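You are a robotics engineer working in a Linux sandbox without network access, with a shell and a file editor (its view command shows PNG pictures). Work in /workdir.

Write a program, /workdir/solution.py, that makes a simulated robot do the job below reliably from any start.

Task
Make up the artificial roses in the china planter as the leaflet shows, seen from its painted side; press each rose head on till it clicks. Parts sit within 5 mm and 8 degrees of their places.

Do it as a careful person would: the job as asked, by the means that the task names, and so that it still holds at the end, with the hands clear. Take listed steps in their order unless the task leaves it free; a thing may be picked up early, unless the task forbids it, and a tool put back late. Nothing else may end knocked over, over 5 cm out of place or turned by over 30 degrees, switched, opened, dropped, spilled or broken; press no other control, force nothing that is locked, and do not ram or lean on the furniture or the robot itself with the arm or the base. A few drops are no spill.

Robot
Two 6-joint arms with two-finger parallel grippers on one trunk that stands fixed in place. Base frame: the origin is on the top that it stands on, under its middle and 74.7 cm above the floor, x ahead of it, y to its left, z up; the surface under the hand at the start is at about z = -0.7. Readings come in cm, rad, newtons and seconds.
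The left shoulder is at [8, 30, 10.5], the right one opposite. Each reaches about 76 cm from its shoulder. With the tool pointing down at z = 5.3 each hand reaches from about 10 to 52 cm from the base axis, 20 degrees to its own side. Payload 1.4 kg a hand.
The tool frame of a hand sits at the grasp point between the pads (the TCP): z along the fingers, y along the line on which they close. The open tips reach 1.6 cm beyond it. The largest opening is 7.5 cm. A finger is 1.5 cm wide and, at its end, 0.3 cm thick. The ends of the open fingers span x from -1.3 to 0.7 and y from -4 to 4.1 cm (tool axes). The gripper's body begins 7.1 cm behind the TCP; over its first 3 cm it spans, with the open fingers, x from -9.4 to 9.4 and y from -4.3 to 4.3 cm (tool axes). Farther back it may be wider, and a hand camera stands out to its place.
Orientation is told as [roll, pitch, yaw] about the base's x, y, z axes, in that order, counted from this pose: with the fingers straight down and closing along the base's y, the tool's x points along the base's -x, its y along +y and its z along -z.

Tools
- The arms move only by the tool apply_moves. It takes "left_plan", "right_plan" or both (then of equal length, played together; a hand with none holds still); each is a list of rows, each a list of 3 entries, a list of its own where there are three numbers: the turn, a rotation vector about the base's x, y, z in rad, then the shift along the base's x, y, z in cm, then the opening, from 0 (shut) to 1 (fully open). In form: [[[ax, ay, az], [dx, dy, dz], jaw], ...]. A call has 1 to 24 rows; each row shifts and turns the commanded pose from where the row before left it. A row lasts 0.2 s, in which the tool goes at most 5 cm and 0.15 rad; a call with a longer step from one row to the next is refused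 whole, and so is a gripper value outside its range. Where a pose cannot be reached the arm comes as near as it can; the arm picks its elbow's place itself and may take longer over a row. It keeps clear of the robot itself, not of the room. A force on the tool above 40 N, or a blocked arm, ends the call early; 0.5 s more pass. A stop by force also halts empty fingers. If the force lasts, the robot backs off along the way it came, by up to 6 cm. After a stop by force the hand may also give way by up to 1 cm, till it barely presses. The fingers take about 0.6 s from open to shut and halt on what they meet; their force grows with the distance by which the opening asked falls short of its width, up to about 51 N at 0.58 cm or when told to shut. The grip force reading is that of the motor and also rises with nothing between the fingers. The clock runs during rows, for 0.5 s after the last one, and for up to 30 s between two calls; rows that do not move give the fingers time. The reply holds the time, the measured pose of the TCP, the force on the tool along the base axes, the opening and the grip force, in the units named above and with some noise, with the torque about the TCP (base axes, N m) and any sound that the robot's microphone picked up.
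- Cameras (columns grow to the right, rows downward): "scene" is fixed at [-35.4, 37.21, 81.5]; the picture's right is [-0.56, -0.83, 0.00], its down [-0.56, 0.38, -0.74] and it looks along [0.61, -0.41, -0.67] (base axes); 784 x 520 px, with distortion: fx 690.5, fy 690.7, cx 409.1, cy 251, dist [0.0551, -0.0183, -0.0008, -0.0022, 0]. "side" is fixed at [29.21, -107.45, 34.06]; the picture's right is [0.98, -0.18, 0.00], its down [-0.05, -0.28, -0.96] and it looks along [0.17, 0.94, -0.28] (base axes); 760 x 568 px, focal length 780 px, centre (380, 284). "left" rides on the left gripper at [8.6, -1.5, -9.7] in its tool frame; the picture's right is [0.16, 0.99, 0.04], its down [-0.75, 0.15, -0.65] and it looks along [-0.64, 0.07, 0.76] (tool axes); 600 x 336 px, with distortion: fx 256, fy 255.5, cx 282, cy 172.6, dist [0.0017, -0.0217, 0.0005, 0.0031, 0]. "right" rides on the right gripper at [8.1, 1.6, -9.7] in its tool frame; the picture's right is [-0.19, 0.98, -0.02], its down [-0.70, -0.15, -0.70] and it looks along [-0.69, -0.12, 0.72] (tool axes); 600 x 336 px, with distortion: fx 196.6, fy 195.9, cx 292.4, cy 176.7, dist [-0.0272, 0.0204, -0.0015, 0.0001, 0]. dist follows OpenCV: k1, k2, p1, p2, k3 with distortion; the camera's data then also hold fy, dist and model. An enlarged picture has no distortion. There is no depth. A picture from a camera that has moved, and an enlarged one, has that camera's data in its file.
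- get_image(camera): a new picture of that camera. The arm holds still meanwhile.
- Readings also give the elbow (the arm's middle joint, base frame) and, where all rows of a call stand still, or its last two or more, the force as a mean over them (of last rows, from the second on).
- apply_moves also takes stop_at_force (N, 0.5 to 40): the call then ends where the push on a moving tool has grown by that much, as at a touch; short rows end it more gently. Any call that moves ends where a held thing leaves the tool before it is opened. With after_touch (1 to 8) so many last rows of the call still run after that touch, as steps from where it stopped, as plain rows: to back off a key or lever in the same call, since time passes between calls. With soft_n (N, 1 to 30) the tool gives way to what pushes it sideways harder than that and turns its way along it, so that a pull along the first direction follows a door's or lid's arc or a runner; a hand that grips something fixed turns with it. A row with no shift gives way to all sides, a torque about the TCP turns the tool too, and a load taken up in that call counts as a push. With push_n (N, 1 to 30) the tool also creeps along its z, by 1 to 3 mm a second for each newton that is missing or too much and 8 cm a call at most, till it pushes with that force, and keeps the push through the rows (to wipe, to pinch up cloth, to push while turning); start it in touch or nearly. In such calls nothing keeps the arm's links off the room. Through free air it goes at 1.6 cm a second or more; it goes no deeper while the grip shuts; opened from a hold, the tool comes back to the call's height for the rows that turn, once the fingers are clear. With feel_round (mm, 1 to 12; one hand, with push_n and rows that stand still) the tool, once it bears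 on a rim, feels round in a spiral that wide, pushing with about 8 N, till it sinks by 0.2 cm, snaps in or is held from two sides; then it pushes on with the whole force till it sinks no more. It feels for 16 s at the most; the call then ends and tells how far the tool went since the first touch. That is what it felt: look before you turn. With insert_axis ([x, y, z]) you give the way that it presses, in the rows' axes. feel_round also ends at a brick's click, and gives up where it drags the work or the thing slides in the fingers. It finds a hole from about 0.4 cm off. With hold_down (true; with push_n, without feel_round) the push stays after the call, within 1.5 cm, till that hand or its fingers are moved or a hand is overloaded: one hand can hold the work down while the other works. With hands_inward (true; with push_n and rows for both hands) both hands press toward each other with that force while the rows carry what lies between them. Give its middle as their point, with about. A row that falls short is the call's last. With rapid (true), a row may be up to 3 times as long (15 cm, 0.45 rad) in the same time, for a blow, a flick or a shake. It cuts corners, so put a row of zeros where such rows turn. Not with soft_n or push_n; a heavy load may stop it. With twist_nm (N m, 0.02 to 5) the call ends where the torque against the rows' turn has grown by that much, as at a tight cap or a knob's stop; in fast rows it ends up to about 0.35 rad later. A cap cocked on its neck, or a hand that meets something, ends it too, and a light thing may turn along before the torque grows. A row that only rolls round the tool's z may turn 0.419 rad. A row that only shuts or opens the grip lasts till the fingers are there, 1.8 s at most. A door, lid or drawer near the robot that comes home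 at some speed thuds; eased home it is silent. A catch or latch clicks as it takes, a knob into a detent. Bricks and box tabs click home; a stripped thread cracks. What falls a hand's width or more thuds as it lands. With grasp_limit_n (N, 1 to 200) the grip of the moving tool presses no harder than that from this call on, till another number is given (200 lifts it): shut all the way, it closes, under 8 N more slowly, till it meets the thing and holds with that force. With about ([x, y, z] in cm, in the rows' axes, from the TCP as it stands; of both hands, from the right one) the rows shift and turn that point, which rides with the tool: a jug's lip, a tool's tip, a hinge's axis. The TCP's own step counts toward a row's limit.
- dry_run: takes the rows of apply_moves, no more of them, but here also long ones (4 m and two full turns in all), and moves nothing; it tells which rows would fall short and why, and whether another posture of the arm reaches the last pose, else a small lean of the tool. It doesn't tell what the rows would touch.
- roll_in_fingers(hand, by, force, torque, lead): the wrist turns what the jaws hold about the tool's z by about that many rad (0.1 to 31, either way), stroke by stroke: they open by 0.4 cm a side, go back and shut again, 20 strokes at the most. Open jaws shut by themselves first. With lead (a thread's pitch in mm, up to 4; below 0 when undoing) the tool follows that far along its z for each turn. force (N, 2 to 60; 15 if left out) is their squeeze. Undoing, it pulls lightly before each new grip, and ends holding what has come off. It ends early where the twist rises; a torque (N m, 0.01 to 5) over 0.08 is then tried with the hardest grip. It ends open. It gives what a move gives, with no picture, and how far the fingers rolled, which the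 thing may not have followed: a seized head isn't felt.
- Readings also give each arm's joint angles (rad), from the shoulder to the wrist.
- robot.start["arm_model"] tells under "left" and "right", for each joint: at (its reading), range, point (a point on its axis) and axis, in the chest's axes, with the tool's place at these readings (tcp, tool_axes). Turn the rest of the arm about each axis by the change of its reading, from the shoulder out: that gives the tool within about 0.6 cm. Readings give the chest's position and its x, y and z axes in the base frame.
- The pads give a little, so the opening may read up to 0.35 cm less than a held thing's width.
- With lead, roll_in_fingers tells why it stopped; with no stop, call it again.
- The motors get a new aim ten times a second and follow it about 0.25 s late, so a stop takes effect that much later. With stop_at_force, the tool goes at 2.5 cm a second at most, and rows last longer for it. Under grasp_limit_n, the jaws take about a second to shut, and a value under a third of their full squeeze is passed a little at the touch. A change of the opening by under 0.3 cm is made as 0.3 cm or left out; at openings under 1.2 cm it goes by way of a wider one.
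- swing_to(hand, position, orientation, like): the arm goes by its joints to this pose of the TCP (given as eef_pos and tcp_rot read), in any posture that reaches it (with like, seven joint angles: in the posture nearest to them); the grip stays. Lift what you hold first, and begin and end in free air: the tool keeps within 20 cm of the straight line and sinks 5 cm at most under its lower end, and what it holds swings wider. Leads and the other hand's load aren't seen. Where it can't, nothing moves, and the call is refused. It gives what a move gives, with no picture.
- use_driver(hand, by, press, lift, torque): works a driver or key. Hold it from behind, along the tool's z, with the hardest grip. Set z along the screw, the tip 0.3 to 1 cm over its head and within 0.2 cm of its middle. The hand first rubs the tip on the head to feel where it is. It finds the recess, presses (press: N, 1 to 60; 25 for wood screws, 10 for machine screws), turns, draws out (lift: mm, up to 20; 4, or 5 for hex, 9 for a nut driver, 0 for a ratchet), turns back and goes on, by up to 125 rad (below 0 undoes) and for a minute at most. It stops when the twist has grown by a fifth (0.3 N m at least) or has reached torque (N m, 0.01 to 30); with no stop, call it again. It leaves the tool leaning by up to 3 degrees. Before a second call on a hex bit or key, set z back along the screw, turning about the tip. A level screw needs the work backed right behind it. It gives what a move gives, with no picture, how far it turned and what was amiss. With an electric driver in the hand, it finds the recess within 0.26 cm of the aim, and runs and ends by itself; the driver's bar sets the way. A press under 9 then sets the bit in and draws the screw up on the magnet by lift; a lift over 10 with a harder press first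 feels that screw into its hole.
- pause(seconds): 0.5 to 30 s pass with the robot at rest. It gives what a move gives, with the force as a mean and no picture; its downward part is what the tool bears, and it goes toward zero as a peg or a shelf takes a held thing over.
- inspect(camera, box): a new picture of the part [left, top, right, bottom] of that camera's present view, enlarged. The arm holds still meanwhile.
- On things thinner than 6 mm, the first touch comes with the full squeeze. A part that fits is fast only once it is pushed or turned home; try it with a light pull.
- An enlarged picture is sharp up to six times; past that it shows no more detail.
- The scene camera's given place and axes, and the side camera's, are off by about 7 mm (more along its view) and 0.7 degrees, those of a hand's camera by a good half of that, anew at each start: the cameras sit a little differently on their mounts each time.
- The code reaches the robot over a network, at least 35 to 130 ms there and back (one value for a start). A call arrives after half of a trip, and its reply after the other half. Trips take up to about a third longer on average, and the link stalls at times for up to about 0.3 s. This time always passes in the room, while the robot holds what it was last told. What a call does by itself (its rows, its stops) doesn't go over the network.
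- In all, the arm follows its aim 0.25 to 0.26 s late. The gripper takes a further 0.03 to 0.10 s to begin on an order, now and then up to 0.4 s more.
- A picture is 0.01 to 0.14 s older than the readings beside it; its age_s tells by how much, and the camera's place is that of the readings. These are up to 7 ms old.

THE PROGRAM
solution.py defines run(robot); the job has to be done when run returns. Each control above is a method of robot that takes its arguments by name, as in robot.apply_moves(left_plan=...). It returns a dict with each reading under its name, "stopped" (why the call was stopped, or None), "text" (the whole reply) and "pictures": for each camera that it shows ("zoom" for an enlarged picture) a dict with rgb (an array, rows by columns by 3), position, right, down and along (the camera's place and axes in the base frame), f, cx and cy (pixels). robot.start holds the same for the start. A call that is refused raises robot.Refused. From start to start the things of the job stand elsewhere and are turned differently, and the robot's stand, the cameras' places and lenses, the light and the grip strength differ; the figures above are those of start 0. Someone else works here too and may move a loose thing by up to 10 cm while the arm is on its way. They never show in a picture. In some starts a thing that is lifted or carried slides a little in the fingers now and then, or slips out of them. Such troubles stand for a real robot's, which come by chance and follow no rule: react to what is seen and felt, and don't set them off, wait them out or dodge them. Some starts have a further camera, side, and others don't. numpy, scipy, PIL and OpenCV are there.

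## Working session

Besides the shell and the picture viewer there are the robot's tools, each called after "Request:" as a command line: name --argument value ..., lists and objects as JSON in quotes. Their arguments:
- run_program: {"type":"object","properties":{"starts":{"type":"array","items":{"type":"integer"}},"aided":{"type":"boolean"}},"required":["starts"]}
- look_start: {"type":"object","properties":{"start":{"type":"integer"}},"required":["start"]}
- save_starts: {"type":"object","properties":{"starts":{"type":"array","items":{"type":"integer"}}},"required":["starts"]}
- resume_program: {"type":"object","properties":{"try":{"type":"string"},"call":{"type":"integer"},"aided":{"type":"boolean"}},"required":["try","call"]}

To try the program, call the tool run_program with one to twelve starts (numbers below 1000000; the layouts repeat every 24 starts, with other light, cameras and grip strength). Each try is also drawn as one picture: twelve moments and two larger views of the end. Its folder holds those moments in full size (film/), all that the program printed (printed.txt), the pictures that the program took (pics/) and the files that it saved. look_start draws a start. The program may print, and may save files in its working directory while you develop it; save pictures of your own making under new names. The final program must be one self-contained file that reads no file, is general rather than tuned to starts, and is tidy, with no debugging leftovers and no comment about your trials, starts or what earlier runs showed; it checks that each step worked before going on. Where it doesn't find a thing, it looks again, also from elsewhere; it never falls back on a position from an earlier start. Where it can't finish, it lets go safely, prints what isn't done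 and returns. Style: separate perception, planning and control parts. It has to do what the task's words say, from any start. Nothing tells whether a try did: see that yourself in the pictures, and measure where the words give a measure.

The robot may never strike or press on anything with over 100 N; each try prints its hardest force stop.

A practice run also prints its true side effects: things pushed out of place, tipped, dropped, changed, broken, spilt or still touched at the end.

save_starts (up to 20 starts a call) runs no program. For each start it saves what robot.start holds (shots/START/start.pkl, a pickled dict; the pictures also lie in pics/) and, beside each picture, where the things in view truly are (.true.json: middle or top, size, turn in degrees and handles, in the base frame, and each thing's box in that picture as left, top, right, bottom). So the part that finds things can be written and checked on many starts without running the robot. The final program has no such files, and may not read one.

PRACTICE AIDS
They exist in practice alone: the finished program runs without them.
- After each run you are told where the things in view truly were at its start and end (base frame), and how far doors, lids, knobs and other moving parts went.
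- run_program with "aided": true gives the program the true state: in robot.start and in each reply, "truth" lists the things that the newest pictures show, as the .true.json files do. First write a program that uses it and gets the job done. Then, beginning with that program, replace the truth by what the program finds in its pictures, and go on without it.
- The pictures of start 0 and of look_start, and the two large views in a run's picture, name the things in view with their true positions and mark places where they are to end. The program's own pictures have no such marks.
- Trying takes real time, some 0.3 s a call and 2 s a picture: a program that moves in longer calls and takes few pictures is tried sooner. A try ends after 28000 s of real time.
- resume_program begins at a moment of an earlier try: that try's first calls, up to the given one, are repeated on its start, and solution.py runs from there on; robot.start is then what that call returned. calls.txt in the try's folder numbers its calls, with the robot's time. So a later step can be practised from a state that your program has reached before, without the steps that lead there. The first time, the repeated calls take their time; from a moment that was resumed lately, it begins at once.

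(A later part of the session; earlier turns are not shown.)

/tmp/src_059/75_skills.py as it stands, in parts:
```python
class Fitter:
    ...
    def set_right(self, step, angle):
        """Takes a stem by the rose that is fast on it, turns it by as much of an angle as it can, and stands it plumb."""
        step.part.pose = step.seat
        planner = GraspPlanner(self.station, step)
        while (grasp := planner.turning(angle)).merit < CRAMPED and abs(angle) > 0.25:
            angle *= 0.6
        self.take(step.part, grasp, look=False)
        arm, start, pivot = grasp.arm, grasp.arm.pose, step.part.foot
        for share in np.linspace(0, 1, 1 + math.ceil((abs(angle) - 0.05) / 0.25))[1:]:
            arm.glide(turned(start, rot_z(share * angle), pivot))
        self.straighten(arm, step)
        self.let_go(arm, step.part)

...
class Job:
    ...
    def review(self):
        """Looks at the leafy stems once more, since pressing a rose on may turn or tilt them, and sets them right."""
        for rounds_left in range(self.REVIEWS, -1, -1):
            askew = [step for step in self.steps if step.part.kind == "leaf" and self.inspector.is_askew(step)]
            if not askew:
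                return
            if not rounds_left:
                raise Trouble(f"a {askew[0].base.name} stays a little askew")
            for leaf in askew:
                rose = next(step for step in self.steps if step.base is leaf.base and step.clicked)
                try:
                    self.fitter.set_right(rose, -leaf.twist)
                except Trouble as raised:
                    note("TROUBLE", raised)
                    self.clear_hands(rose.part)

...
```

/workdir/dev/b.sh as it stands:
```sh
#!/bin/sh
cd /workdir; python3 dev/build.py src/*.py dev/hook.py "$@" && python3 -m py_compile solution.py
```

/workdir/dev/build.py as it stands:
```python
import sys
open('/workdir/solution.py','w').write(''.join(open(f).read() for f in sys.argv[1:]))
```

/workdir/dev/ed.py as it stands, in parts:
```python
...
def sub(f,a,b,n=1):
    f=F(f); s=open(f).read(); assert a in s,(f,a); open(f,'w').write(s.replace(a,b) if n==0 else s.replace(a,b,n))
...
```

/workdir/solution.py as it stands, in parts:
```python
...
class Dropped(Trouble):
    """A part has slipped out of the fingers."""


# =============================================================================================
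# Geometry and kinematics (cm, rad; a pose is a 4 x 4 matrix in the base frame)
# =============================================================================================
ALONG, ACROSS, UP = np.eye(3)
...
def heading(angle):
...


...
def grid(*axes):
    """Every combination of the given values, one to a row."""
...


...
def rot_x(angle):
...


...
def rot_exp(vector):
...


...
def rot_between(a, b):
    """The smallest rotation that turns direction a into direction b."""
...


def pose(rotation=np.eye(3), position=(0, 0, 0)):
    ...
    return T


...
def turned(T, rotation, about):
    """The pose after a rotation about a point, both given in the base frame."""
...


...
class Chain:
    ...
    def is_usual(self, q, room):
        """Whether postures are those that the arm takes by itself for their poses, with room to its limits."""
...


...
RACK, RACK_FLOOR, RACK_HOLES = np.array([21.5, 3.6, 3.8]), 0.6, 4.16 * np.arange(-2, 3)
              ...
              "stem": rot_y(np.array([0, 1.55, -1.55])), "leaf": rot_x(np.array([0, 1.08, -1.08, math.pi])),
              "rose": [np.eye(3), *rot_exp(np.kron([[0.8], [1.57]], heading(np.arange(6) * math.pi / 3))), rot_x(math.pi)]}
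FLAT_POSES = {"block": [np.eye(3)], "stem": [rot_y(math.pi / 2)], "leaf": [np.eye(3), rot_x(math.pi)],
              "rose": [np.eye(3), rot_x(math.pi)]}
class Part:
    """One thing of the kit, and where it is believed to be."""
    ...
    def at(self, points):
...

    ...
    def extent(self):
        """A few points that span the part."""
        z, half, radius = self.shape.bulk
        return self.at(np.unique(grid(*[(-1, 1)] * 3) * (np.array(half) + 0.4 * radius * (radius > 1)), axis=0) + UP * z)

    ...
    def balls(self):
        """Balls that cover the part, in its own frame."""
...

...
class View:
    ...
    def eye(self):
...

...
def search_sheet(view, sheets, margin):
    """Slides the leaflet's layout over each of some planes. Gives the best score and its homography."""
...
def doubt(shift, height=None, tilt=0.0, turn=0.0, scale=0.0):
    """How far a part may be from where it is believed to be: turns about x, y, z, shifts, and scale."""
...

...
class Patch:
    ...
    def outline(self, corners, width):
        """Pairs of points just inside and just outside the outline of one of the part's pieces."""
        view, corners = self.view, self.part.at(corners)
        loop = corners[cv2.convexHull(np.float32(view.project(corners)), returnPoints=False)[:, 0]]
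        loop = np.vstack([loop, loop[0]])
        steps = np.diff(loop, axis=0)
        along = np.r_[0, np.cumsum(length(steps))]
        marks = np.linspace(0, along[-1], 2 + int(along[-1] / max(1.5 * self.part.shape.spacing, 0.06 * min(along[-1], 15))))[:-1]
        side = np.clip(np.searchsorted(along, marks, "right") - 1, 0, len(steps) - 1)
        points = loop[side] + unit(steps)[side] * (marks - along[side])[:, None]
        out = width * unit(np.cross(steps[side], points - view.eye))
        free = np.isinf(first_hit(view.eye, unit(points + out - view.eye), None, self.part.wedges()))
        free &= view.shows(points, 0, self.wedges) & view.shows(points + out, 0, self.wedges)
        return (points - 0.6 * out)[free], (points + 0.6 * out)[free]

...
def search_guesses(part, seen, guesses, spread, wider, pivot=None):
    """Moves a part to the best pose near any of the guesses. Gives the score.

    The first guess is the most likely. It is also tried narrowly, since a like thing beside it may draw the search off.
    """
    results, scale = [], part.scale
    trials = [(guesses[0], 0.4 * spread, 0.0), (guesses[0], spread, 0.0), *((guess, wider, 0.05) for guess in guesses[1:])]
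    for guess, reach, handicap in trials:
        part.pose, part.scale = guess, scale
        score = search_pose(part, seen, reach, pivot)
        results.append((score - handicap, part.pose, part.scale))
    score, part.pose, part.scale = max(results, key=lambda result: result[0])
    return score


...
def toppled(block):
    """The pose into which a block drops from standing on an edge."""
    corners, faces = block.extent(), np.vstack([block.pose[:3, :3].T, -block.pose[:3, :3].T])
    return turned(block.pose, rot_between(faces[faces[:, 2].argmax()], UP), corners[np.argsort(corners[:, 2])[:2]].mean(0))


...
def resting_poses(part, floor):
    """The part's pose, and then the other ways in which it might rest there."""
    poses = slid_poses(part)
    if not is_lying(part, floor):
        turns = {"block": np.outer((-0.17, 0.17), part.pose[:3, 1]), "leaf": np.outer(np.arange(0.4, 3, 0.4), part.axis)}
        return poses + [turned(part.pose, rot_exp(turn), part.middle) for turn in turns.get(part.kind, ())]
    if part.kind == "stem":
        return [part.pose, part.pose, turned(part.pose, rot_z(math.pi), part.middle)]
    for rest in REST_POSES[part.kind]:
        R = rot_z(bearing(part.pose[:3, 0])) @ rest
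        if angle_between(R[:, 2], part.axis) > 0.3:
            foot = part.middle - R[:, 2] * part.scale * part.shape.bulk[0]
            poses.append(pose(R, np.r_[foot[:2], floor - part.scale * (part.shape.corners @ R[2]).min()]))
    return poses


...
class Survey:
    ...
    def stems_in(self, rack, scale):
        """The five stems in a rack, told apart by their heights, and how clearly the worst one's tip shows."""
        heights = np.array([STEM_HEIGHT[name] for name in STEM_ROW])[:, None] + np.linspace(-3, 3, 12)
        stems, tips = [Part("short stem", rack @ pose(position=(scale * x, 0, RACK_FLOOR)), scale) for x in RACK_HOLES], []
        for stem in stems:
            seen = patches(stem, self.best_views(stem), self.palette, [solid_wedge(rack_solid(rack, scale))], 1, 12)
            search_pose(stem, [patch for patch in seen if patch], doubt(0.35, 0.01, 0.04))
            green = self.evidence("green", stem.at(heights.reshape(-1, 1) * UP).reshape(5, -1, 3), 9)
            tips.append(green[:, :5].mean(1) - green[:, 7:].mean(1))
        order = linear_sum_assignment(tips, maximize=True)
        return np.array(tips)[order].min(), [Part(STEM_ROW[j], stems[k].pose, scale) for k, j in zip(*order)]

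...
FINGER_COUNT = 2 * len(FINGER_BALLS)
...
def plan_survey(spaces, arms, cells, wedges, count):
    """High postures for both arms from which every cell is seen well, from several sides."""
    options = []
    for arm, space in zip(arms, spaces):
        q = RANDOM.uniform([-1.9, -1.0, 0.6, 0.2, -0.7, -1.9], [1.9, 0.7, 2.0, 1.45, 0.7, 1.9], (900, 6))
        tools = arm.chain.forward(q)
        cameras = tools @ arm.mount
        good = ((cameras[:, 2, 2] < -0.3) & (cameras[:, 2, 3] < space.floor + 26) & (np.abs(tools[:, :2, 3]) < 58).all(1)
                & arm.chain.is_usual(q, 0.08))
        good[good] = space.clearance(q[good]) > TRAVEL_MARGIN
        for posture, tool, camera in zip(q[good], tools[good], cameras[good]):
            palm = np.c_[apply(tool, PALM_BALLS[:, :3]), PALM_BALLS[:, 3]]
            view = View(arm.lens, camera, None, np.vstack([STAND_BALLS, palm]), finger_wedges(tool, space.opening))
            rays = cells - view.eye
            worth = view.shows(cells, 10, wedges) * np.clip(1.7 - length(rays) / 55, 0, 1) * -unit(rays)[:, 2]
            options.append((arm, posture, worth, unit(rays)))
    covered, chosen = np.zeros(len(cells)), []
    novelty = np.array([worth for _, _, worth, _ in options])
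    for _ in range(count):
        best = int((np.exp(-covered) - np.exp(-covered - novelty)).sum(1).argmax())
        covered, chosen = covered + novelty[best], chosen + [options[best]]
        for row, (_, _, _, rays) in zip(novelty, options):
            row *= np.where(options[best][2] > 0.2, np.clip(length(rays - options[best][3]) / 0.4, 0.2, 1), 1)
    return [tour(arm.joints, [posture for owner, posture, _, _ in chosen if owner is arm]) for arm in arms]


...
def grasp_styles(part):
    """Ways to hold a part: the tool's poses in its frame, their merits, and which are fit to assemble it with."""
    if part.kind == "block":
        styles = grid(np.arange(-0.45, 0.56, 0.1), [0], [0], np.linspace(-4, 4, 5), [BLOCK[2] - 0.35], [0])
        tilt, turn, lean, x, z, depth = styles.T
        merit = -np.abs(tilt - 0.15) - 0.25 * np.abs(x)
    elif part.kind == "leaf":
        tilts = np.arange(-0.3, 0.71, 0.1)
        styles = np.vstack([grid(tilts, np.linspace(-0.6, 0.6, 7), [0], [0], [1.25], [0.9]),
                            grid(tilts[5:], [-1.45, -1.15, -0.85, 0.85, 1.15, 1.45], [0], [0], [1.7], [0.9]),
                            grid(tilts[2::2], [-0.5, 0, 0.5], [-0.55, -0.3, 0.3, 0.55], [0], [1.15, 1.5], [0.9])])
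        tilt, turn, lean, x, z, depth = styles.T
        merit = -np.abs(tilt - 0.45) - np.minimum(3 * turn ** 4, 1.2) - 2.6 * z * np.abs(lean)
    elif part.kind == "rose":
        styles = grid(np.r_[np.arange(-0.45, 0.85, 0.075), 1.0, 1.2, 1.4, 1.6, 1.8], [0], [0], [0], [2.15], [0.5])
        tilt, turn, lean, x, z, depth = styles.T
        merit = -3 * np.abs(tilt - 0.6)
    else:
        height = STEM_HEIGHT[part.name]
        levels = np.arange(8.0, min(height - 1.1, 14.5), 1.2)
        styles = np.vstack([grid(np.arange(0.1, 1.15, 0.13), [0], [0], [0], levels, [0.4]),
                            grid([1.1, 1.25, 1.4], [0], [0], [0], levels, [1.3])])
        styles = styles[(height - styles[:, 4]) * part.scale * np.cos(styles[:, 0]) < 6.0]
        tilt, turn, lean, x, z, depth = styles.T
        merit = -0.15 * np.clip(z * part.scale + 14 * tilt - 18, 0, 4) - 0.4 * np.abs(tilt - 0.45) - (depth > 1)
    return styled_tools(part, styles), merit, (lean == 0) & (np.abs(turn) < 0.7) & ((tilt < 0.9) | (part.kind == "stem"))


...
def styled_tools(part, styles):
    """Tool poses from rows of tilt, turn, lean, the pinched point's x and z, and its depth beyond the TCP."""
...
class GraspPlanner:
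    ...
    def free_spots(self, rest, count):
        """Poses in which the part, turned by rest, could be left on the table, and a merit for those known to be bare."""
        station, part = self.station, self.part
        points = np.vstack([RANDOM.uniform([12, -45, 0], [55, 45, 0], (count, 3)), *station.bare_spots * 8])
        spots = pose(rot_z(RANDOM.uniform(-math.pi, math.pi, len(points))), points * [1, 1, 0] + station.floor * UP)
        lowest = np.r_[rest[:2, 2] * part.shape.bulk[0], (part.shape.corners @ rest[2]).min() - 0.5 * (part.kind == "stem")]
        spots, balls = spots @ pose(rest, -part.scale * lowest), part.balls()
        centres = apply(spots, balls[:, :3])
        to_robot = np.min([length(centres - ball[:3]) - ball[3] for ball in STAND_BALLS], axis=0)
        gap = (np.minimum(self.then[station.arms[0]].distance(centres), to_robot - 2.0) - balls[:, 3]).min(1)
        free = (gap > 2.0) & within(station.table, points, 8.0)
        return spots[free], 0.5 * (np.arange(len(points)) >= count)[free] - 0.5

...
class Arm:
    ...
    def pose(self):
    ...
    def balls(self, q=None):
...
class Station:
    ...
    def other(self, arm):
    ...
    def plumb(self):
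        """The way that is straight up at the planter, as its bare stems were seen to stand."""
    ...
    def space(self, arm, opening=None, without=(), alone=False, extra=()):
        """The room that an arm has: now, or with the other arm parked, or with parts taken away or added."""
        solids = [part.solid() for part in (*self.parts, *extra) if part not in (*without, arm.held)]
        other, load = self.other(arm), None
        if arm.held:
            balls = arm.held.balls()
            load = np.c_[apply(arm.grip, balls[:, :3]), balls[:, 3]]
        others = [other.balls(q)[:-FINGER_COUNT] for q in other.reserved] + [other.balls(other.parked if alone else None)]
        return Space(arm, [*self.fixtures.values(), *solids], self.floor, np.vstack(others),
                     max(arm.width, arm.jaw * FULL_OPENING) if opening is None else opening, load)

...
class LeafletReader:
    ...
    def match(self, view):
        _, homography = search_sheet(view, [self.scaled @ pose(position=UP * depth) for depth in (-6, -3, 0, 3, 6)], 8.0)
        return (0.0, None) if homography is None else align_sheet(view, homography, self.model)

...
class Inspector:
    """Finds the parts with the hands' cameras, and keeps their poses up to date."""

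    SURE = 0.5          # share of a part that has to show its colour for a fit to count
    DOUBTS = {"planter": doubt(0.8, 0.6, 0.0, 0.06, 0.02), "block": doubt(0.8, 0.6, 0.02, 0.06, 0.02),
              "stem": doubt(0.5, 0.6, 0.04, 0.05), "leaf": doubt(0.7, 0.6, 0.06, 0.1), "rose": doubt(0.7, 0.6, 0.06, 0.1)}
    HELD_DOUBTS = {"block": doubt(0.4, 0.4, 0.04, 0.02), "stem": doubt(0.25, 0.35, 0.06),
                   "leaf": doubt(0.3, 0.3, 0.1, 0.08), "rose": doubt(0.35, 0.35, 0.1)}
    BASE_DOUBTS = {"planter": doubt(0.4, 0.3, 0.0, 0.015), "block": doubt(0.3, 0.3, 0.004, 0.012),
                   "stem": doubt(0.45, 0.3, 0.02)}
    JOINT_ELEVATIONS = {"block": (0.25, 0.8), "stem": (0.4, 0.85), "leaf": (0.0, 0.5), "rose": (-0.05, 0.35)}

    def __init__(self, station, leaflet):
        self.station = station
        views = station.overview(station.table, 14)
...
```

```bash
cd /workdir && cat dev/ed.py && python3 - <<'E'
exec(open('dev/ed.py').read())
sub('15','''"rose": [np.eye(3), *rot_exp(np.kron([[0.8], [1.57]], heading(np.arange(6) * math.pi / 3))), rot_x(math.pi)]}''',
 '''"rose": [np.eye(3), *rot_exp(np.kron([[0.8], [1.57]], heading(np.arange(6) * math.pi / 3))),
                       rot_x(math.pi)]}''')
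sub('15','''        return self.at(np.unique(grid(*[(-1, 1)] * 3) * (np.array(half) + 0.4 * radius * (radius > 1)), axis=0) + UP * z)''',
 '''        corners = grid(*[(-1, 1)] * 3) * (np.array(half) + 0.4 * radius * (radius > 1))
        return self.at(np.unique(corners, axis=0) + UP * z)''')
sub('32','''        marks = np.linspace(0, along[-1], 2 + int(along[-1] / max(1.5 * self.part.shape.spacing, 0.06 * min(along[-1], 15))))[:-1]''',
 '''        spacing = max(1.5 * self.part.shape.spacing, 0.06 * min(along[-1], 15))
        marks = np.linspace(0, along[-1], 2 + int(along[-1] / spacing))[:-1]''')
sub('32','''    trials = [(guesses[0], 0.4 * spread, 0.0), (guesses[0], spread, 0.0), *((guess, wider, 0.05) for guess in guesses[1:])]''',
 '''    trials = [(guesses[0], share * spread, 0.0) for share in (0.4, 1)] + [(guess, wider, 0.05) for guess in guesses[1:]]''')
sub('32','''    return turned(block.pose, rot_between(faces[faces[:, 2].argmax()], UP), corners[np.argsort(corners[:, 2])[:2]].mean(0))''',
 '''    edge = corners[np.argsort(corners[:, 2])[:2]]
    return turned(block.pose, rot_between(faces[faces[:, 2].argmax()], UP), edge.mean(0))''')
sub('32','''        turns = {"block": np.outer((-0.17, 0.17), part.pose[:3, 1]), "leaf": np.outer(np.arange(0.4, 3, 0.4), part.axis)}''',
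 '''        turns = {"block": np.outer((-0.17, 0.17), part.pose[:3, 1]),
                 "leaf": np.outer(np.arange(0.4, 3, 0.4), part.axis)}''')
sub('34','''        stems, tips = [Part("short stem", rack @ pose(position=(scale * x, 0, RACK_FLOOR)), scale) for x in RACK_HOLES], []''',
 '''        stems = [Part("short stem", rack @ pose(position=(scale * x, 0, RACK_FLOOR)), scale) for x in RACK_HOLES]
        tips = []''')
sub('40','''        good = ((cameras[:, 2, 2] < -0.3) & (cameras[:, 2, 3] < space.floor + 26) & (np.abs(tools[:, :2, 3]) < 58).all(1)
                & arm.chain.is_usual(q, 0.08))''',
 '''        good = ((cameras[:, 2, 2] < -0.3) & (cameras[:, 2, 3] < space.floor + 26)
                & (np.abs(tools[:, :2, 3]) < 58).all(1) & arm.chain.is_usual(q, 0.08))''')
sub('45','''    return styled_tools(part, styles), merit, (lean == 0) & (np.abs(turn) < 0.7) & ((tilt < 0.9) | (part.kind == "stem"))''',
 '''    proper = (lean == 0) & (np.abs(turn) < 0.7) & ((tilt < 0.9) | (part.kind == "stem"))
    return styled_tools(part, styles), merit, proper''')
sub('45','''"""Poses in which the part, turned by rest, could be left on the table, and a merit for those known to be bare."""''',
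 '''"""Poses in which the part, turned by rest, could be left on the table, with a merit for spots known as bare."""''')
sub('45','''        lowest = np.r_[rest[:2, 2] * part.shape.bulk[0], (part.shape.corners @ rest[2]).min() - 0.5 * (part.kind == "stem")]''',
 '''        lowest = np.r_[rest[:2, 2] * part.shape.bulk[0],
                       (part.shape.corners @ rest[2]).min() - 0.5 * (part.kind == "stem")]''')
sub('65','''        others = [other.balls(q)[:-FINGER_COUNT] for q in other.reserved] + [other.balls(other.parked if alone else None)]''',
 '''        others = [other.balls(q)[:-FINGER_COUNT] for q in other.reserved]
        others.append(other.balls(other.parked if alone else None))''')
sub('65','''        _, homography = search_sheet(view, [self.scaled @ pose(position=UP * depth) for depth in (-6, -3, 0, 3, 6)], 8.0)''',
 '''        planes = [self.scaled @ pose(position=UP * depth) for depth in (-6, -3, 0, 3, 6)]
        _, homography = search_sheet(view, planes, 8.0)''')
sub('70','''"leaf": doubt(0.7, 0.6, 0.06, 0.1), "rose": doubt(0.7, 0.6, 0.06, 0.1)}''',
 '''"leaf": doubt(0.7, 0.6, 0.06, 0.1),
              "rose": doubt(0.7, 0.6, 0.06, 0.1)}''')
sub('75','''"""Takes a stem by the rose that is fast on it, turns it by as much of an angle as it can, and stands it plumb."""''',
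 '''"""Takes a stem by its rose, turns it by as much of an angle as the arm can, and stands it plumb."""''')
sub('00','''    """A part has slipped out of the fingers."""
''','''    """A part has slipped out of the fingers."""


SETBACKS = Trouble, ValueError, cv2.error       # the last two come from a fit or a plan with nothing to work on
''')
s=open('src/75_skills.py').read(); print(s.count('except Trouble'))
open('src/75_skills.py','w').write(s.replace('except Trouble','except SETBACKS'))
E
python3 dev/clean.py; awk 'length>120 {print FNR": "$0}' solution.py; grep -n "except" solution.py
```

```text
import glob
def F(k): return glob.glob(f'/workdir/src/{k}*.py')[0] if k[0].isdigit() else k
def sub(f,a,b,n=1):
    f=F(f); s=open(f).read(); assert a in s,(f,a); open(f,'w').write(s.replace(a,b) if n==0 else s.replace(a,b,n))
def between(f,a,b,new):
    f=F(f); s=open(f).read(); i=s.index(a); j=s.index(b,i+1) if b else len(s); open(f,'w').write(s[:i]+new+s[j:])
4
unused: []
undefined: []
locals plan_survey {'row'}
3058 lines; over 120: 0 max 120
612:        except cv2.error:
1927:        except self.robot.Refused as refusal:
2241:            except Dropped:
2243:            except Trouble:
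2933:                except SETBACKS:
2949:            except SETBACKS as raised:
3042:            except SETBACKS as trouble:
3055:    except SETBACKS as trouble:
```

```bash
cd /workdir && dev/b.sh && rm -rf /tmp/src_060 && cp -r src /tmp/src_060 && df -h /workdir | tail -1 && du -sh runs
```

```text
/dev/vda        252G   16G   66G  20% /
15G	runs
```

Request:
run_program --starts '[245,246,247,248,249,250,251,252,253,254,255,256]'

```text
start 245: the program ran to its end; ended at 1453 s after 869 calls; force stops 0; side effects: none; picture: runs/060_start245/film.png
truly, at the start (base frame, cm): china planter middle [37.8, -24.8, 2.0], turned -93.0 degrees; stem block middle [17.5, -21.3, 2.2], turned -86.0 degrees; short flower stem middle [41.7, 12.5, 5.5], turned -90.0 degrees; medium flower stem middle [41.8, 0.4, 7.1], turned -90.0 degrees; leaf pair middle [35.0, 7.4, 0.1], turned 166.0 degrees; long flower stem middle [41.4, 16.6, 8.8], turned -90.0 degrees; leaf pair middle [25.3, -6.2, 0.1], turned -101.0 degrees; medium flower stem middle [41.7, 8.3, 7.1], turned -90.0 degrees; leaf pair middle [18.5, 3.2, 0.1], turned 104.0 degrees; short flower stem middle [41.8, 4.4, 5.5], turned -90.0 degrees; yellow rose head middle [9.7, -52.1, 0.9], turned -131.0 degrees; white rose head middle [55.7, -62.5, 0.9], turned 150.0 degrees; blue rose head middle [51.6, -52.2, 0.9], turned 117.0 degrees; red rose head middle [29.5, -67.0, 0.9], turned -169.0 degrees; pink rose head middle [47.0, -30.3, 0.9], turned 33.0 degrees; rose planter leaflet middle [63.3, -20.7, 13.5], turned -92.0 degrees
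truly, at the end (base frame, cm): china planter middle [37.8, -24.8, 2.0], turned -93.0 degrees; stem block middle [37.8, -24.8, 3.2], turned -93.0 degrees; short flower stem middle [38.3, -15.2, 5.9], turned -123.0 degrees; medium flower stem middle [38.0, -20.0, 7.5], turned -138.0 degrees; leaf pair middle [38.0, -20.0, 10.3], turned 84.0 degrees; long flower stem middle [37.8, -24.8, 9.1], turned -139.0 degrees; leaf pair middle [37.5, -29.7, 10.3], turned -94.0 degrees; medium flower stem middle [37.5, -29.7, 7.5], turned -139.0 degrees; leaf pair middle [37.7, -24.8, 13.6], turned 86.0 degrees; short flower stem middle [37.2, -34.5, 5.9], turned -128.0 degrees; yellow rose head middle [38.3, -15.2, 12.3], turned 28.0 degrees; white rose head middle [55.7, -62.5, 0.9], turned 150.0 degrees; blue rose head middle [51.6, -52.2, 0.9], turned 117.0 degrees; red rose head middle [29.5, -67.0, 0.9], turned -169.0 degrees; pink rose head middle [45.5, -26.6, 0.9], turned 10.0 degrees
The roses are not made up: no hand can get at the pink rose
Not done: the pink rose is not in its place
Not done: the white rose is not in its place
Not done: the red rose is not in its place
Not done: the blue rose is not in its place

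start 246: the program ran to its end; ended at 1451 s after 1005 calls; force stops 0; side effects: none; picture: runs/060_start246/film.png
truly, at the start (base frame, cm): china planter middle [39.4, 4.2, 2.1], turned -109.0 degrees; stem block middle [23.0, 4.7, 2.3], turned -130.0 degrees; short flower stem middle [47.2, 38.2, 5.9], turned -94.0 degrees; medium flower stem middle [46.2, 25.0, 7.7], turned -94.0 degrees; leaf pair middle [20.6, 29.6, 0.0], turned 81.0 degrees; long flower stem middle [47.2, 42.7, 9.4], turned -94.0 degrees; leaf pair middle [17.4, 39.9, 0.0], turned -99.0 degrees; medium flower stem middle [46.8, 33.8, 7.7], turned -94.0 degrees; leaf pair middle [32.9, 55.1, 0.0], turned 65.0 degrees; short flower stem middle [46.5, 29.4, 5.9], turned -94.0 degrees; blue rose head middle [48.0, -14.7, 0.9], turned 160.0 degrees; yellow rose head middle [47.8, -5.3, 0.9], turned -48.0 degrees; white rose head middle [21.9, -16.2, 0.9], turned -134.0 degrees; red rose head middle [30.7, -30.2, 1.9], turned 96.0 degrees; pink rose head middle [30.7, -36.9, 1.9], turned 130.0 degrees; rose planter leaflet middle [66.8, 3.3, 11.8], turned -89.0 degrees
truly, at the end (base frame, cm): china planter middle [39.4, 4.2, 2.1], turned -109.0 degrees; stem block middle [39.3, 4.1, 3.3], turned -109.0 degrees; short flower stem middle [35.8, -5.9, 6.3], turned -124.0 degrees; medium flower stem middle [41.1, 9.1, 8.1], turned -124.0 degrees; leaf pair middle [37.5, -0.8, 11.2], turned 71.0 degrees; long flower stem middle [39.2, 4.1, 9.9], turned -154.0 degrees; leaf pair middle [39.2, 4.1, 14.7], turned -110.0 degrees; medium flower stem middle [37.5, -0.8, 8.1], turned -117.0 degrees; leaf pair middle [41.1, 9.2, 11.2], turned 70.0 degrees; short flower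 stem middle [42.8, 14.1, 6.3], turned -110.0 degrees; blue rose head middle [42.8, 14.1, 13.3], turned -113.0 degrees; yellow rose head middle [41.1, 9.1, 16.9], turned 176.0 degrees; white rose head middle [39.2, 4.1, 20.5], turned -119.0 degrees; red rose head middle [37.5, -0.8, 16.9], turned 115.0 degrees; pink rose head middle [35.5, -6.0, 13.3], turned -113.0 degrees

start 247: the program ran to its end; ended at 1418 s after 876 calls; force stops 0; side effects: none; picture: runs/060_start247/film.png
truly, at the start (base frame, cm): china planter middle [39.2, 7.6, 2.7], turned -71.0 degrees; stem block middle [20.3, 23.4, 2.9], turned 87.0 degrees; short flower stem middle [40.6, 36.4, 6.2], turned -90.0 degrees; medium flower stem middle [40.6, 23.8, 7.8], turned -90.0 degrees; leaf pair middle [55.6, 42.2, 0.8], turned 152.0 degrees; long flower stem middle [40.3, 40.4, 9.5], turned -90.0 degrees; leaf pair middle [29.9, 49.7, 0.8], turned -36.0 degrees; medium flower stem middle [40.6, 32.3, 7.8], turned -90.0 degrees; leaf pair middle [53.3, 30.3, 0.8], turned -104.0 degrees; short flower stem middle [40.6, 28.2, 6.2], turned -90.0 degrees; blue rose head middle [17.4, -21.1, 1.6], turned 87.0 degrees; yellow rose head middle [43.8, -21.5, 1.6], turned -128.0 degrees; white rose head middle [33.1, -46.3, 1.6], turned -34.0 degrees; red rose head middle [47.9, -37.0, 1.6], turned 173.0 degrees; pink rose head middle [17.3, -28.3, 1.6], turned -20.0 degrees; rose planter leaflet middle [60.7, 2.7, 12.8], turned -82.0 degrees
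truly, at the end (base frame, cm): china planter middle [39.2, 7.6, 2.7], turned -71.0 degrees; stem block middle [39.2, 7.6, 3.9], turned 109.0 degrees; short flower stem middle [42.3, -1.6, 6.6], turned -161.0 degrees; medium flower stem middle [37.6, 12.1, 8.2], turned -162.0 degrees; leaf pair middle [40.7, 3.0, 11.1], turned 111.0 degrees; long flower stem middle [39.1, 7.6, 9.9], turned -133.0 degrees; leaf pair middle [37.6, 12.1, 11.1], turned -72.0 degrees; medium flower stem middle [40.7, 3.0, 8.2], turned -145.0 degrees; leaf pair middle [39.1, 7.6, 14.3], turned -70.0 degrees; short flower stem middle [36.1, 16.7, 6.6], turned -102.0 degrees; blue rose head middle [36.1, 16.7, 13.0], turned 120.0 degrees; yellow rose head middle [37.6, 12.1, 16.3], turned -49.0 degrees; white rose head middle [39.1, 7.6, 19.6], turned 42.0 degrees; red rose head middle [40.7, 3.0, 16.3], turned -108.0 degrees; pink rose head middle [42.3, -1.6, 13.0], turned 152.0 degrees

start 248: the program ran to its end; ended at 1575 s after 1008 calls; force stops 0; side effects: none; picture: runs/060_start248/film.png
truly, at the start (base frame, cm): china planter middle [29.3, 5.0, 1.8], turned -118.0 degrees; stem block middle [23.8, 22.6, 2.0], turned 59.0 degrees; short flower stem middle [53.3, 29.7, 5.1], turned -121.0 degrees; medium flower stem middle [49.3, 23.1, 6.7], turned -121.0 degrees; leaf pair middle [36.6, 25.2, 0.0], turned 177.0 degrees; long flower stem middle [57.1, 36.5, 8.3], turned -121.0 degrees; leaf pair middle [69.6, 32.9, 0.0], turned 169.0 degrees; medium flower stem middle [55.4, 33.0, 6.7], turned -121.0 degrees; leaf pair middle [27.1, 48.2, 0.0], turned 177.0 degrees; short flower stem middle [51.3, 26.4, 5.1], turned -121.0 degrees; yellow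 rose head middle [18.7, -21.2, 1.7], turned 91.0 degrees; red rose head middle [44.6, 5.9, 0.7], turned -32.0 degrees; white rose head middle [35.2, -7.5, 0.7], turned 11.0 degrees; pink rose head middle [41.9, -24.5, 0.7], turned 113.0 degrees; blue rose head middle [-0.5, -10.9, 0.7], turned 116.0 degrees; rose planter leaflet middle [59.8, -2.0, 13.1], turned -123.0 degrees
truly, at the end (base frame, cm): china planter middle [29.2, 5.0, 1.8], turned -118.0 degrees; stem block middle [29.2, 5.0, 2.9], turned 61.0 degrees; short flower stem middle [24.8, -3.1, 5.5], turned -147.0 degrees; medium flower stem middle [31.5, 9.0, 7.1], turned -134.0 degrees; leaf pair middle [26.9, 1.0, 9.8], turned -119.0 degrees; long flower stem middle [29.2, 5.0, 8.6], turned -148.0 degrees; leaf pair middle [29.2, 4.9, 12.9], turned 61.0 degrees; medium flower stem middle [27.0, 1.1, 7.1], turned -163.0 degrees; leaf pair middle [31.5, 9.0, 9.8], turned 62.0 degrees; short flower stem middle [33.7, 13.1, 5.5], turned -148.0 degrees; yellow rose head middle [33.7, 13.1, 11.7], turned 109.0 degrees; red rose head middle [31.5, 9.0, 14.8], turned -58.0 degrees; white rose head middle [29.3, 4.9, 18.0], turned 29.0 degrees; pink rose head middle [27.0, 1.0, 14.8], turned 119.0 degrees; blue rose head middle [24.8, -3.1, 11.7], turned 99.0 degrees

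start 249: the program ran to its end; ended at 1307 s after 846 calls; force stops 0; side effects: none; picture: runs/060_start249/film.png
truly, at the start (base frame, cm): china planter middle [48.2, 18.9, 2.3], turned -89.0 degrees; stem block middle [31.2, 24.0, 2.5], turned 79.0 degrees; short flower stem middle [50.7, 55.2, 6.0], turned -96.0 degrees; medium flower stem middle [49.7, 46.7, 7.7], turned -96.0 degrees; leaf pair middle [41.6, 64.2, 0.3], turned -73.0 degrees; long flower stem middle [50.8, 59.4, 9.4], turned -96.0 degrees; leaf pair middle [14.4, 41.2, 0.3], turned -133.0 degrees; medium flower stem middle [50.2, 50.9, 7.7], turned -96.0 degrees; leaf pair middle [35.3, 46.4, 1.3], turned -92.0 degrees; short flower stem middle [49.2, 42.5, 6.0], turned -96.0 degrees; blue rose head middle [49.6, -8.0, 1.2], turned 128.0 degrees; pink rose head middle [39.5, -3.3, 2.2], turned -100.0 degrees; red rose head middle [35.7, -29.4, 1.2], turned -8.0 degrees; yellow rose head middle [41.1, -16.3, 2.2], turned 134.0 degrees; white rose head middle [25.2, -3.0, 1.2], turned -59.0 degrees
truly, at the end (base frame, cm): china planter middle [48.2, 18.9, 2.3], turned -89.0 degrees; stem block middle [48.2, 18.8, 3.5], turned -89.0 degrees; short flower stem middle [48.4, 8.6, 6.4], turned -121.0 degrees; medium flower stem middle [48.0, 23.8, 8.1], turned -149.0 degrees; leaf pair middle [48.2, 13.7, 11.0], turned -86.0 degrees; long flower stem middle [48.3, 18.8, 9.8], turned -149.0 degrees; leaf pair middle [48.2, 18.8, 14.5], turned 91.0 degrees; medium flower stem middle [48.2, 13.7, 8.1], turned -127.0 degrees; leaf pair middle [48.0, 23.8, 11.0], turned -88.0 degrees; short flower stem middle [48.0, 28.8, 6.4], turned -119.0 degrees; blue rose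 head middle [48.0, 28.8, 13.1], turned 150.0 degrees; pink rose head middle [48.0, 23.8, 16.5], turned -98.0 degrees; red rose head middle [48.3, 18.8, 20.0], turned -11.0 degrees; yellow rose head middle [48.2, 13.7, 16.5], turned 124.0 degrees; white rose head middle [48.4, 8.6, 13.1], turned -57.0 degrees

start 250: the program ran to its end; ended at 1695 s after 1077 calls; force stops 0; side effects: none; picture: runs/060_start250/film.png
truly, at the start (base frame, cm): china planter middle [43.8, -1.7, 2.9], turned 84.0 degrees; stem block middle [16.8, -11.4, 3.1], turned 90.0 degrees; short flower stem middle [43.2, 30.4, 6.7], turned -95.0 degrees; medium flower stem middle [42.5, 21.7, 8.4], turned -95.0 degrees; leaf pair middle [49.2, 20.4, 0.9], turned -27.0 degrees; long flower stem middle [43.3, 34.8, 10.2], turned -95.0 degrees; leaf pair middle [31.3, 35.2, 1.9], turned 78.0 degrees; medium flower stem middle [42.9, 26.0, 8.4], turned -95.0 degrees; leaf pair middle [30.3, 3.8, 0.9], turned -90.0 degrees; short flower stem middle [42.2, 17.3, 6.7], turned -95.0 degrees; blue rose head middle [39.5, -47.6, 1.7], turned -32.0 degrees; pink rose head middle [31.9, -33.1, 2.8], turned -162.0 degrees; red rose head middle [27.5, -39.5, 2.8], turned 31.0 degrees; yellow rose head middle [29.9, -3.7, 1.7], turned -20.0 degrees; white rose head middle [46.0, -35.1, 1.7], turned -61.0 degrees; rose planter leaflet middle [62.9, -4.6, 12.9], turned -92.0 degrees
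truly, at the end (base frame, cm): china planter middle [43.8, -1.7, 2.9], turned 84.0 degrees; stem block middle [43.9, -1.8, 4.2], turned 85.0 degrees; short flower stem middle [44.8, 8.5, 7.1], turned -124.0 degrees; medium flower stem middle [43.4, -7.0, 8.9], turned -111.0 degrees; leaf pair middle [43.8, -1.7, 15.5], turned -98.0 degrees; long flower stem middle [43.8, -1.7, 10.6], turned -126.0 degrees; leaf pair middle [44.3, 3.3, 11.9], turned 87.0 degrees; medium flower stem middle [44.3, 3.3, 8.9], turned -141.0 degrees; leaf pair middle [43.4, -7.1, 11.9], turned -96.0 degrees; short flower stem middle [42.8, -12.2, 7.1], turned -96.0 degrees; blue rose head middle [42.8, -12.2, 14.0], turned 102.0 degrees; pink rose head middle [43.4, -7.1, 17.6], turned -136.0 degrees; red rose head middle [43.8, -1.7, 21.1], turned 113.0 degrees; yellow rose head middle [44.3, 3.3, 17.6], turned -109.0 degrees; white rose head middle [44.8, 8.5, 14.0], turned 23.0 degrees

start 251: the program ran to its end; ended at 1477 s after 928 calls; force stops 0; side effects: none; picture: runs/060_start251/film.png
truly, at the start (base frame, cm): china planter middle [34.5, -10.6, 2.4], turned -94.0 degrees; stem block middle [18.5, -9.7, 2.6], turned -87.0 degrees; short flower stem middle [44.3, 25.0, 6.1], turned -96.0 degrees; medium flower stem middle [43.4, 16.3, 7.9], turned -96.0 degrees; leaf pair middle [26.8, 37.9, 0.4], turned 104.0 degrees; long flower stem middle [44.5, 29.3, 9.6], turned -96.0 degrees; leaf pair middle [28.8, 10.9, 0.4], turned 27.0 degrees; medium flower stem middle [42.9, 12.0, 7.9], turned -96.0 degrees; leaf pair middle [46.5, 2.7, 0.4], turned 167.0 degrees; short flower stem middle [43.9, 20.6, 6.1], turned -96.0 degrees; yellow rose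 head middle [15.9, -35.0, 1.2], turned 125.0 degrees; white rose head middle [45.7, -36.4, 1.2], turned -86.0 degrees; blue rose head middle [32.1, -38.9, 2.2], turned 144.0 degrees; red rose head middle [34.7, -30.3, 2.2], turned 80.0 degrees; pink rose head middle [25.7, -59.9, 1.2], turned 117.0 degrees; rose planter leaflet middle [62.5, -9.9, 12.7], turned -98.0 degrees
truly, at the end (base frame, cm): china planter middle [34.5, -10.6, 2.4], turned -94.0 degrees; stem block middle [34.5, -10.5, 3.6], turned -94.0 degrees; short flower stem middle [35.3, -0.2, 6.5], turned -122.0 degrees; medium flower stem middle [34.9, -5.3, 8.3], turned -138.0 degrees; leaf pair middle [34.6, -10.4, 14.9], turned -98.0 degrees; long flower stem middle [34.5, -10.4, 10.1], turned -135.0 degrees; leaf pair middle [34.9, -5.3, 11.3], turned 86.0 degrees; medium flower stem middle [34.1, -15.5, 8.3], turned -49.0 degrees; leaf pair middle [34.1, -15.6, 11.3], turned 86.0 degrees; short flower stem middle [33.8, -20.8, 6.5], turned -111.0 degrees; yellow rose head middle [35.3, -0.2, 13.4], turned -64.0 degrees; white rose head middle [34.9, -5.3, 17.0], turned 45.0 degrees; blue rose head middle [34.5, -10.4, 20.5], turned -163.0 degrees; red rose head middle [34.1, -15.5, 17.0], turned 61.0 degrees; pink rose head middle [33.8, -20.8, 13.4], turned -129.0 degrees

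start 252: the program ran to its end; ended at 1433 s after 952 calls; force stops 0; side effects: none; picture: runs/060_start252/film.png
truly, at the start (base frame, cm): china planter middle [49.4, 2.5, 2.4], turned 113.0 degrees; stem block middle [27.9, 0.6, 2.6], turned -77.0 degrees; short flower stem middle [38.3, 34.0, 5.9], turned -81.0 degrees; medium flower stem middle [40.2, 21.6, 7.6], turned -81.0 degrees; leaf pair middle [51.8, 38.1, 0.4], turned 45.0 degrees; long flower stem middle [37.3, 38.0, 9.3], turned -81.0 degrees; leaf pair middle [36.4, 11.9, 0.4], turned -16.0 degrees; medium flower stem middle [38.9, 29.8, 7.6], turned -81.0 degrees; leaf pair middle [18.3, 7.0, 0.4], turned -14.0 degrees; short flower stem middle [39.6, 25.7, 5.9], turned -81.0 degrees; yellow rose head middle [37.9, -21.9, 2.2], turned -40.0 degrees; blue rose head middle [35.4, -52.6, 1.2], turned -35.0 degrees; red rose head middle [14.0, -5.8, 1.2], turned 127.0 degrees; white rose head middle [37.0, -9.9, 1.2], turned -67.0 degrees; pink rose head middle [24.4, -31.3, 1.2], turned -123.0 degrees; rose planter leaflet middle [65.8, 10.9, 12.0], turned -80.0 degrees
truly, at the end (base frame, cm): china planter middle [49.4, 2.5, 2.4], turned 113.0 degrees; stem block middle [49.5, 2.5, 3.5], turned -67.0 degrees; short flower stem middle [45.7, 11.6, 6.3], turned -141.0 degrees; medium flower stem middle [51.3, -2.1, 8.0], turned -63.0 degrees; leaf pair middle [49.4, 2.5, 14.3], turned 102.0 degrees; long flower stem middle [49.4, 2.5, 9.7], turned -133.0 degrees; leaf pair middle [51.3, -2.1, 10.9], turned -68.0 degrees; medium flower stem middle [47.5, 7.1, 8.0], turned -142.0 degrees; leaf pair middle [47.5, 7.1, 10.9], turned 112.0 degrees; short flower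 stem middle [53.2, -6.6, 6.3], turned -97.0 degrees; yellow rose head middle [53.2, -6.6, 12.9], turned -33.0 degrees; blue rose head middle [51.3, -2.1, 16.3], turned 50.0 degrees; red rose head middle [49.4, 2.5, 19.7], turned -167.0 degrees; white rose head middle [47.5, 7.1, 16.3], turned -72.0 degrees; pink rose head middle [45.7, 11.6, 12.9], turned -23.0 degrees

start 253: the program ran to its end; ended at 1576 s after 1017 calls; force stops 0; side effects: none; picture: runs/060_start253/film.png
truly, at the start (base frame, cm): china planter middle [34.7, 10.6, 2.7], turned -42.0 degrees; stem block middle [12.4, 5.9, 2.9], turned 108.0 degrees; short flower stem middle [34.1, 31.6, 6.6], turned -76.0 degrees; medium flower stem middle [30.9, 44.6, 8.4], turned -76.0 degrees; leaf pair middle [31.7, 57.7, 0.7], turned -18.0 degrees; long flower stem middle [29.5, 49.0, 10.2], turned -76.0 degrees; leaf pair middle [37.6, 35.0, 0.6], turned -168.0 degrees; medium flower stem middle [33.0, 35.9, 8.4], turned -76.0 degrees; leaf pair middle [18.3, 40.7, 1.7], turned 28.0 degrees; short flower stem middle [32.0, 40.3, 6.6], turned -76.0 degrees; blue rose head middle [55.5, -8.0, 1.5], turned 158.0 degrees; yellow rose head middle [42.3, -40.0, 1.5], turned 80.0 degrees; white rose head middle [36.3, -14.0, 2.5], turned -89.0 degrees; red rose head middle [23.3, -21.8, 1.5], turned -98.0 degrees; pink rose head middle [52.4, -32.0, 1.5], turned 68.0 degrees
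truly, at the end (base frame, cm): china planter middle [34.7, 10.6, 2.7], turned -42.0 degrees; stem block middle [34.8, 10.7, 4.0], turned 138.0 degrees; short flower stem middle [42.7, 3.5, 7.0], turned -103.0 degrees; medium flower stem middle [38.8, 7.1, 8.8], turned -117.0 degrees; leaf pair middle [34.7, 10.6, 15.6], turned -42.0 degrees; long flower stem middle [34.7, 10.6, 10.7], turned -132.0 degrees; leaf pair middle [30.7, 14.2, 12.0], turned -44.0 degrees; medium flower stem middle [30.7, 14.3, 8.8], turned -134.0 degrees; leaf pair middle [38.8, 7.1, 12.0], turned 137.0 degrees; short flower stem middle [26.7, 17.9, 7.0], turned -133.0 degrees; blue rose head middle [26.7, 17.9, 14.2], turned 147.0 degrees; yellow rose head middle [30.7, 14.3, 17.8], turned 128.0 degrees; white rose head middle [34.7, 10.6, 21.5], turned -72.0 degrees; red rose head middle [38.8, 7.1, 17.8], turned -39.0 degrees; pink rose head middle [42.7, 3.5, 14.2], turned 113.0 degrees

start 254: the program ran to its end; ended at 1354 s after 827 calls; force stops 0; side effects: none; picture: runs/060_start254/film.png
truly, at the start (base frame, cm): china planter middle [28.5, 19.4, 2.1], turned -96.0 degrees; stem block middle [13.4, -12.6, 2.3], turned 109.0 degrees; short flower stem middle [27.8, 50.0, 5.5], turned -81.0 degrees; medium flower stem middle [29.7, 38.4, 7.1], turned -81.0 degrees; leaf pair middle [38.2, 55.0, 0.3], turned -143.0 degrees; long flower stem middle [26.9, 53.8, 8.7], turned -81.0 degrees; leaf pair middle [17.2, 21.5, 0.3], turned -153.0 degrees; medium flower stem middle [28.4, 46.1, 7.1], turned -81.0 degrees; leaf pair middle [20.4, 44.6, 0.3], turned 101.0 degrees; short flower stem middle [29.1, 42.3, 5.5], turned -81.0 degrees; yellow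 rose head middle [51.8, -4.0, 1.1], turned 75.0 degrees; blue rose head middle [38.2, -2.1, 1.1], turned 34.0 degrees; red rose head middle [43.2, -30.6, 1.1], turned 29.0 degrees; white rose head middle [49.8, -16.3, 1.1], turned 174.0 degrees; pink rose head middle [7.9, 8.8, 1.1], turned 71.0 degrees
truly, at the end (base frame, cm): china planter middle [28.5, 19.4, 2.1], turned -96.0 degrees; stem block middle [28.5, 19.3, 3.3], turned 83.0 degrees; short flower stem middle [27.5, 10.2, 5.9], turned 158.0 degrees; medium flower stem middle [29.1, 24.0, 7.4], turned -96.0 degrees; leaf pair middle [28.0, 14.8, 10.2], turned -96.0 degrees; long flower stem middle [28.5, 19.4, 9.0], turned -170.0 degrees; leaf pair middle [28.5, 19.4, 13.3], turned -97.0 degrees; medium flower stem middle [27.9, 14.8, 7.4], turned -111.0 degrees; leaf pair middle [29.0, 24.1, 10.2], turned 84.0 degrees; short flower stem middle [29.5, 28.7, 5.9], turned -112.0 degrees; yellow rose head middle [29.5, 28.7, 12.1], turned 69.0 degrees; blue rose head middle [29.1, 24.0, 15.2], turned -6.0 degrees; red rose head middle [28.5, 19.4, 18.4], turned 84.0 degrees; white rose head middle [27.9, 14.8, 15.2], turned -148.0 degrees; pink rose head middle [27.5, 10.2, 12.1], turned 7.0 degrees

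start 255: the program ran to its end; ended at 1298 s after 854 calls; force stops 0; side effects: none; picture: runs/060_start255/film.png
truly, at the start (base frame, cm): china planter middle [41.0, -4.7, 3.0], turned -94.0 degrees; stem block middle [22.8, -10.6, 3.2], turned -115.0 degrees; short flower stem middle [38.8, 26.3, 6.8], turned -81.0 degrees; medium flower stem middle [41.0, 13.4, 8.6], turned -81.0 degrees; leaf pair middle [32.3, 37.6, 1.0], turned -91.0 degrees; long flower stem middle [37.9, 30.3, 10.4], turned -81.0 degrees; leaf pair middle [49.6, 4.6, 1.0], turned 0.0 degrees; medium flower stem middle [39.7, 22.2, 8.6], turned -81.0 degrees; leaf pair middle [15.4, 16.2, 1.0], turned 178.0 degrees; short flower stem middle [40.2, 17.5, 6.8], turned -81.0 degrees; blue rose head middle [52.5, -14.5, 1.8], turned 69.0 degrees; pink rose head middle [56.3, -37.6, 1.8], turned 166.0 degrees; white rose head middle [26.6, -32.7, 1.8], turned -54.0 degrees; yellow rose head middle [46.7, -38.9, 2.9], turned -93.0 degrees; red rose head middle [39.2, -47.3, 2.9], turned 113.0 degrees; rose planter leaflet middle [66.6, -2.8, 13.8], turned -82.0 degrees
truly, at the end (base frame, cm): china planter middle [41.0, -4.7, 3.0], turned -94.0 degrees; stem block middle [41.0, -4.6, 4.3], turned -94.0 degrees; short flower stem middle [41.7, 5.9, 7.3], turned -109.0 degrees; medium flower stem middle [41.4, 0.7, 9.1], turned -95.0 degrees; leaf pair middle [40.9, -4.4, 15.8], turned -93.0 degrees; long flower stem middle [40.9, -4.5, 10.9], turned -140.0 degrees; leaf pair middle [41.3, 0.7, 12.2], turned 85.0 degrees; medium flower stem middle [40.6, -9.8, 9.1], turned -109.0 degrees; leaf pair middle [40.5, -9.8, 12.2], turned 86.0 degrees; short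 flower stem middle [40.3, -15.2, 7.3], turned -79.0 degrees; blue rose head middle [41.7, 5.9, 14.3], turned 67.0 degrees; pink rose head middle [41.4, 0.7, 17.9], turned -121.0 degrees; white rose head middle [40.9, -4.5, 21.5], turned 28.0 degrees; yellow rose head middle [40.6, -9.8, 17.9], turned -19.0 degrees; red rose head middle [40.3, -15.2, 14.3], turned -161.0 degrees

start 256: the program ran to its end; ended at 1470 s after 941 calls; force stops 0; side effects: none; picture: runs/060_start256/film.png
truly, at the start (base frame, cm): china planter middle [35.2, 10.8, 2.2], turned 102.0 degrees; stem block middle [23.6, 6.9, 2.4], turned 90.0 degrees; short flower stem middle [40.3, 45.0, 5.9], turned -86.0 degrees; medium flower stem middle [41.1, 32.3, 7.6], turned -86.0 degrees; leaf pair middle [16.5, 43.5, 0.3], turned -173.0 degrees; long flower stem middle [39.8, 49.2, 9.3], turned -86.0 degrees; leaf pair middle [44.3, 59.8, 0.3], turned -20.0 degrees; medium flower stem middle [40.6, 40.8, 7.6], turned -86.0 degrees; leaf pair middle [18.0, 30.3, 0.3], turned -48.0 degrees; short flower stem middle [40.9, 36.6, 5.9], turned -86.0 degrees; blue rose head middle [28.8, -39.5, 1.1], turned -180.0 degrees; pink rose head middle [34.3, -14.3, 2.1], turned 153.0 degrees; white rose head middle [42.2, -15.0, 2.1], turned -90.0 degrees; yellow rose head middle [45.9, -3.6, 1.1], turned -161.0 degrees; red rose head middle [17.9, -12.6, 1.1], turned 76.0 degrees; rose planter leaflet middle [64.2, -1.3, 12.9], turned -82.0 degrees
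truly, at the end (base frame, cm): china planter middle [35.2, 10.8, 2.2], turned 102.0 degrees; stem block middle [35.3, 10.8, 3.4], turned 102.0 degrees; short flower stem middle [33.3, 20.7, 6.3], turned -123.0 degrees; medium flower stem middle [36.4, 5.9, 8.0], turned -153.0 degrees; leaf pair middle [34.1, 15.6, 10.9], turned 104.0 degrees; long flower stem middle [35.3, 10.9, 9.7], turned -153.0 degrees; leaf pair middle [36.4, 6.0, 10.9], turned -78.0 degrees; medium flower stem middle [34.2, 15.7, 8.0], turned -152.0 degrees; leaf pair middle [35.2, 10.9, 14.3], turned -80.0 degrees; short flower stem middle [37.3, 1.0, 6.3], turned -167.0 degrees; blue rose head middle [37.3, 1.0, 12.9], turned -131.0 degrees; pink rose head middle [36.4, 5.9, 16.4], turned 180.0 degrees; white rose head middle [35.3, 10.9, 19.8], turned -93.0 degrees; yellow rose head middle [34.2, 15.6, 16.4], turned 167.0 degrees; red rose head middle [33.3, 20.7, 12.9], turned 102.0 degrees
```

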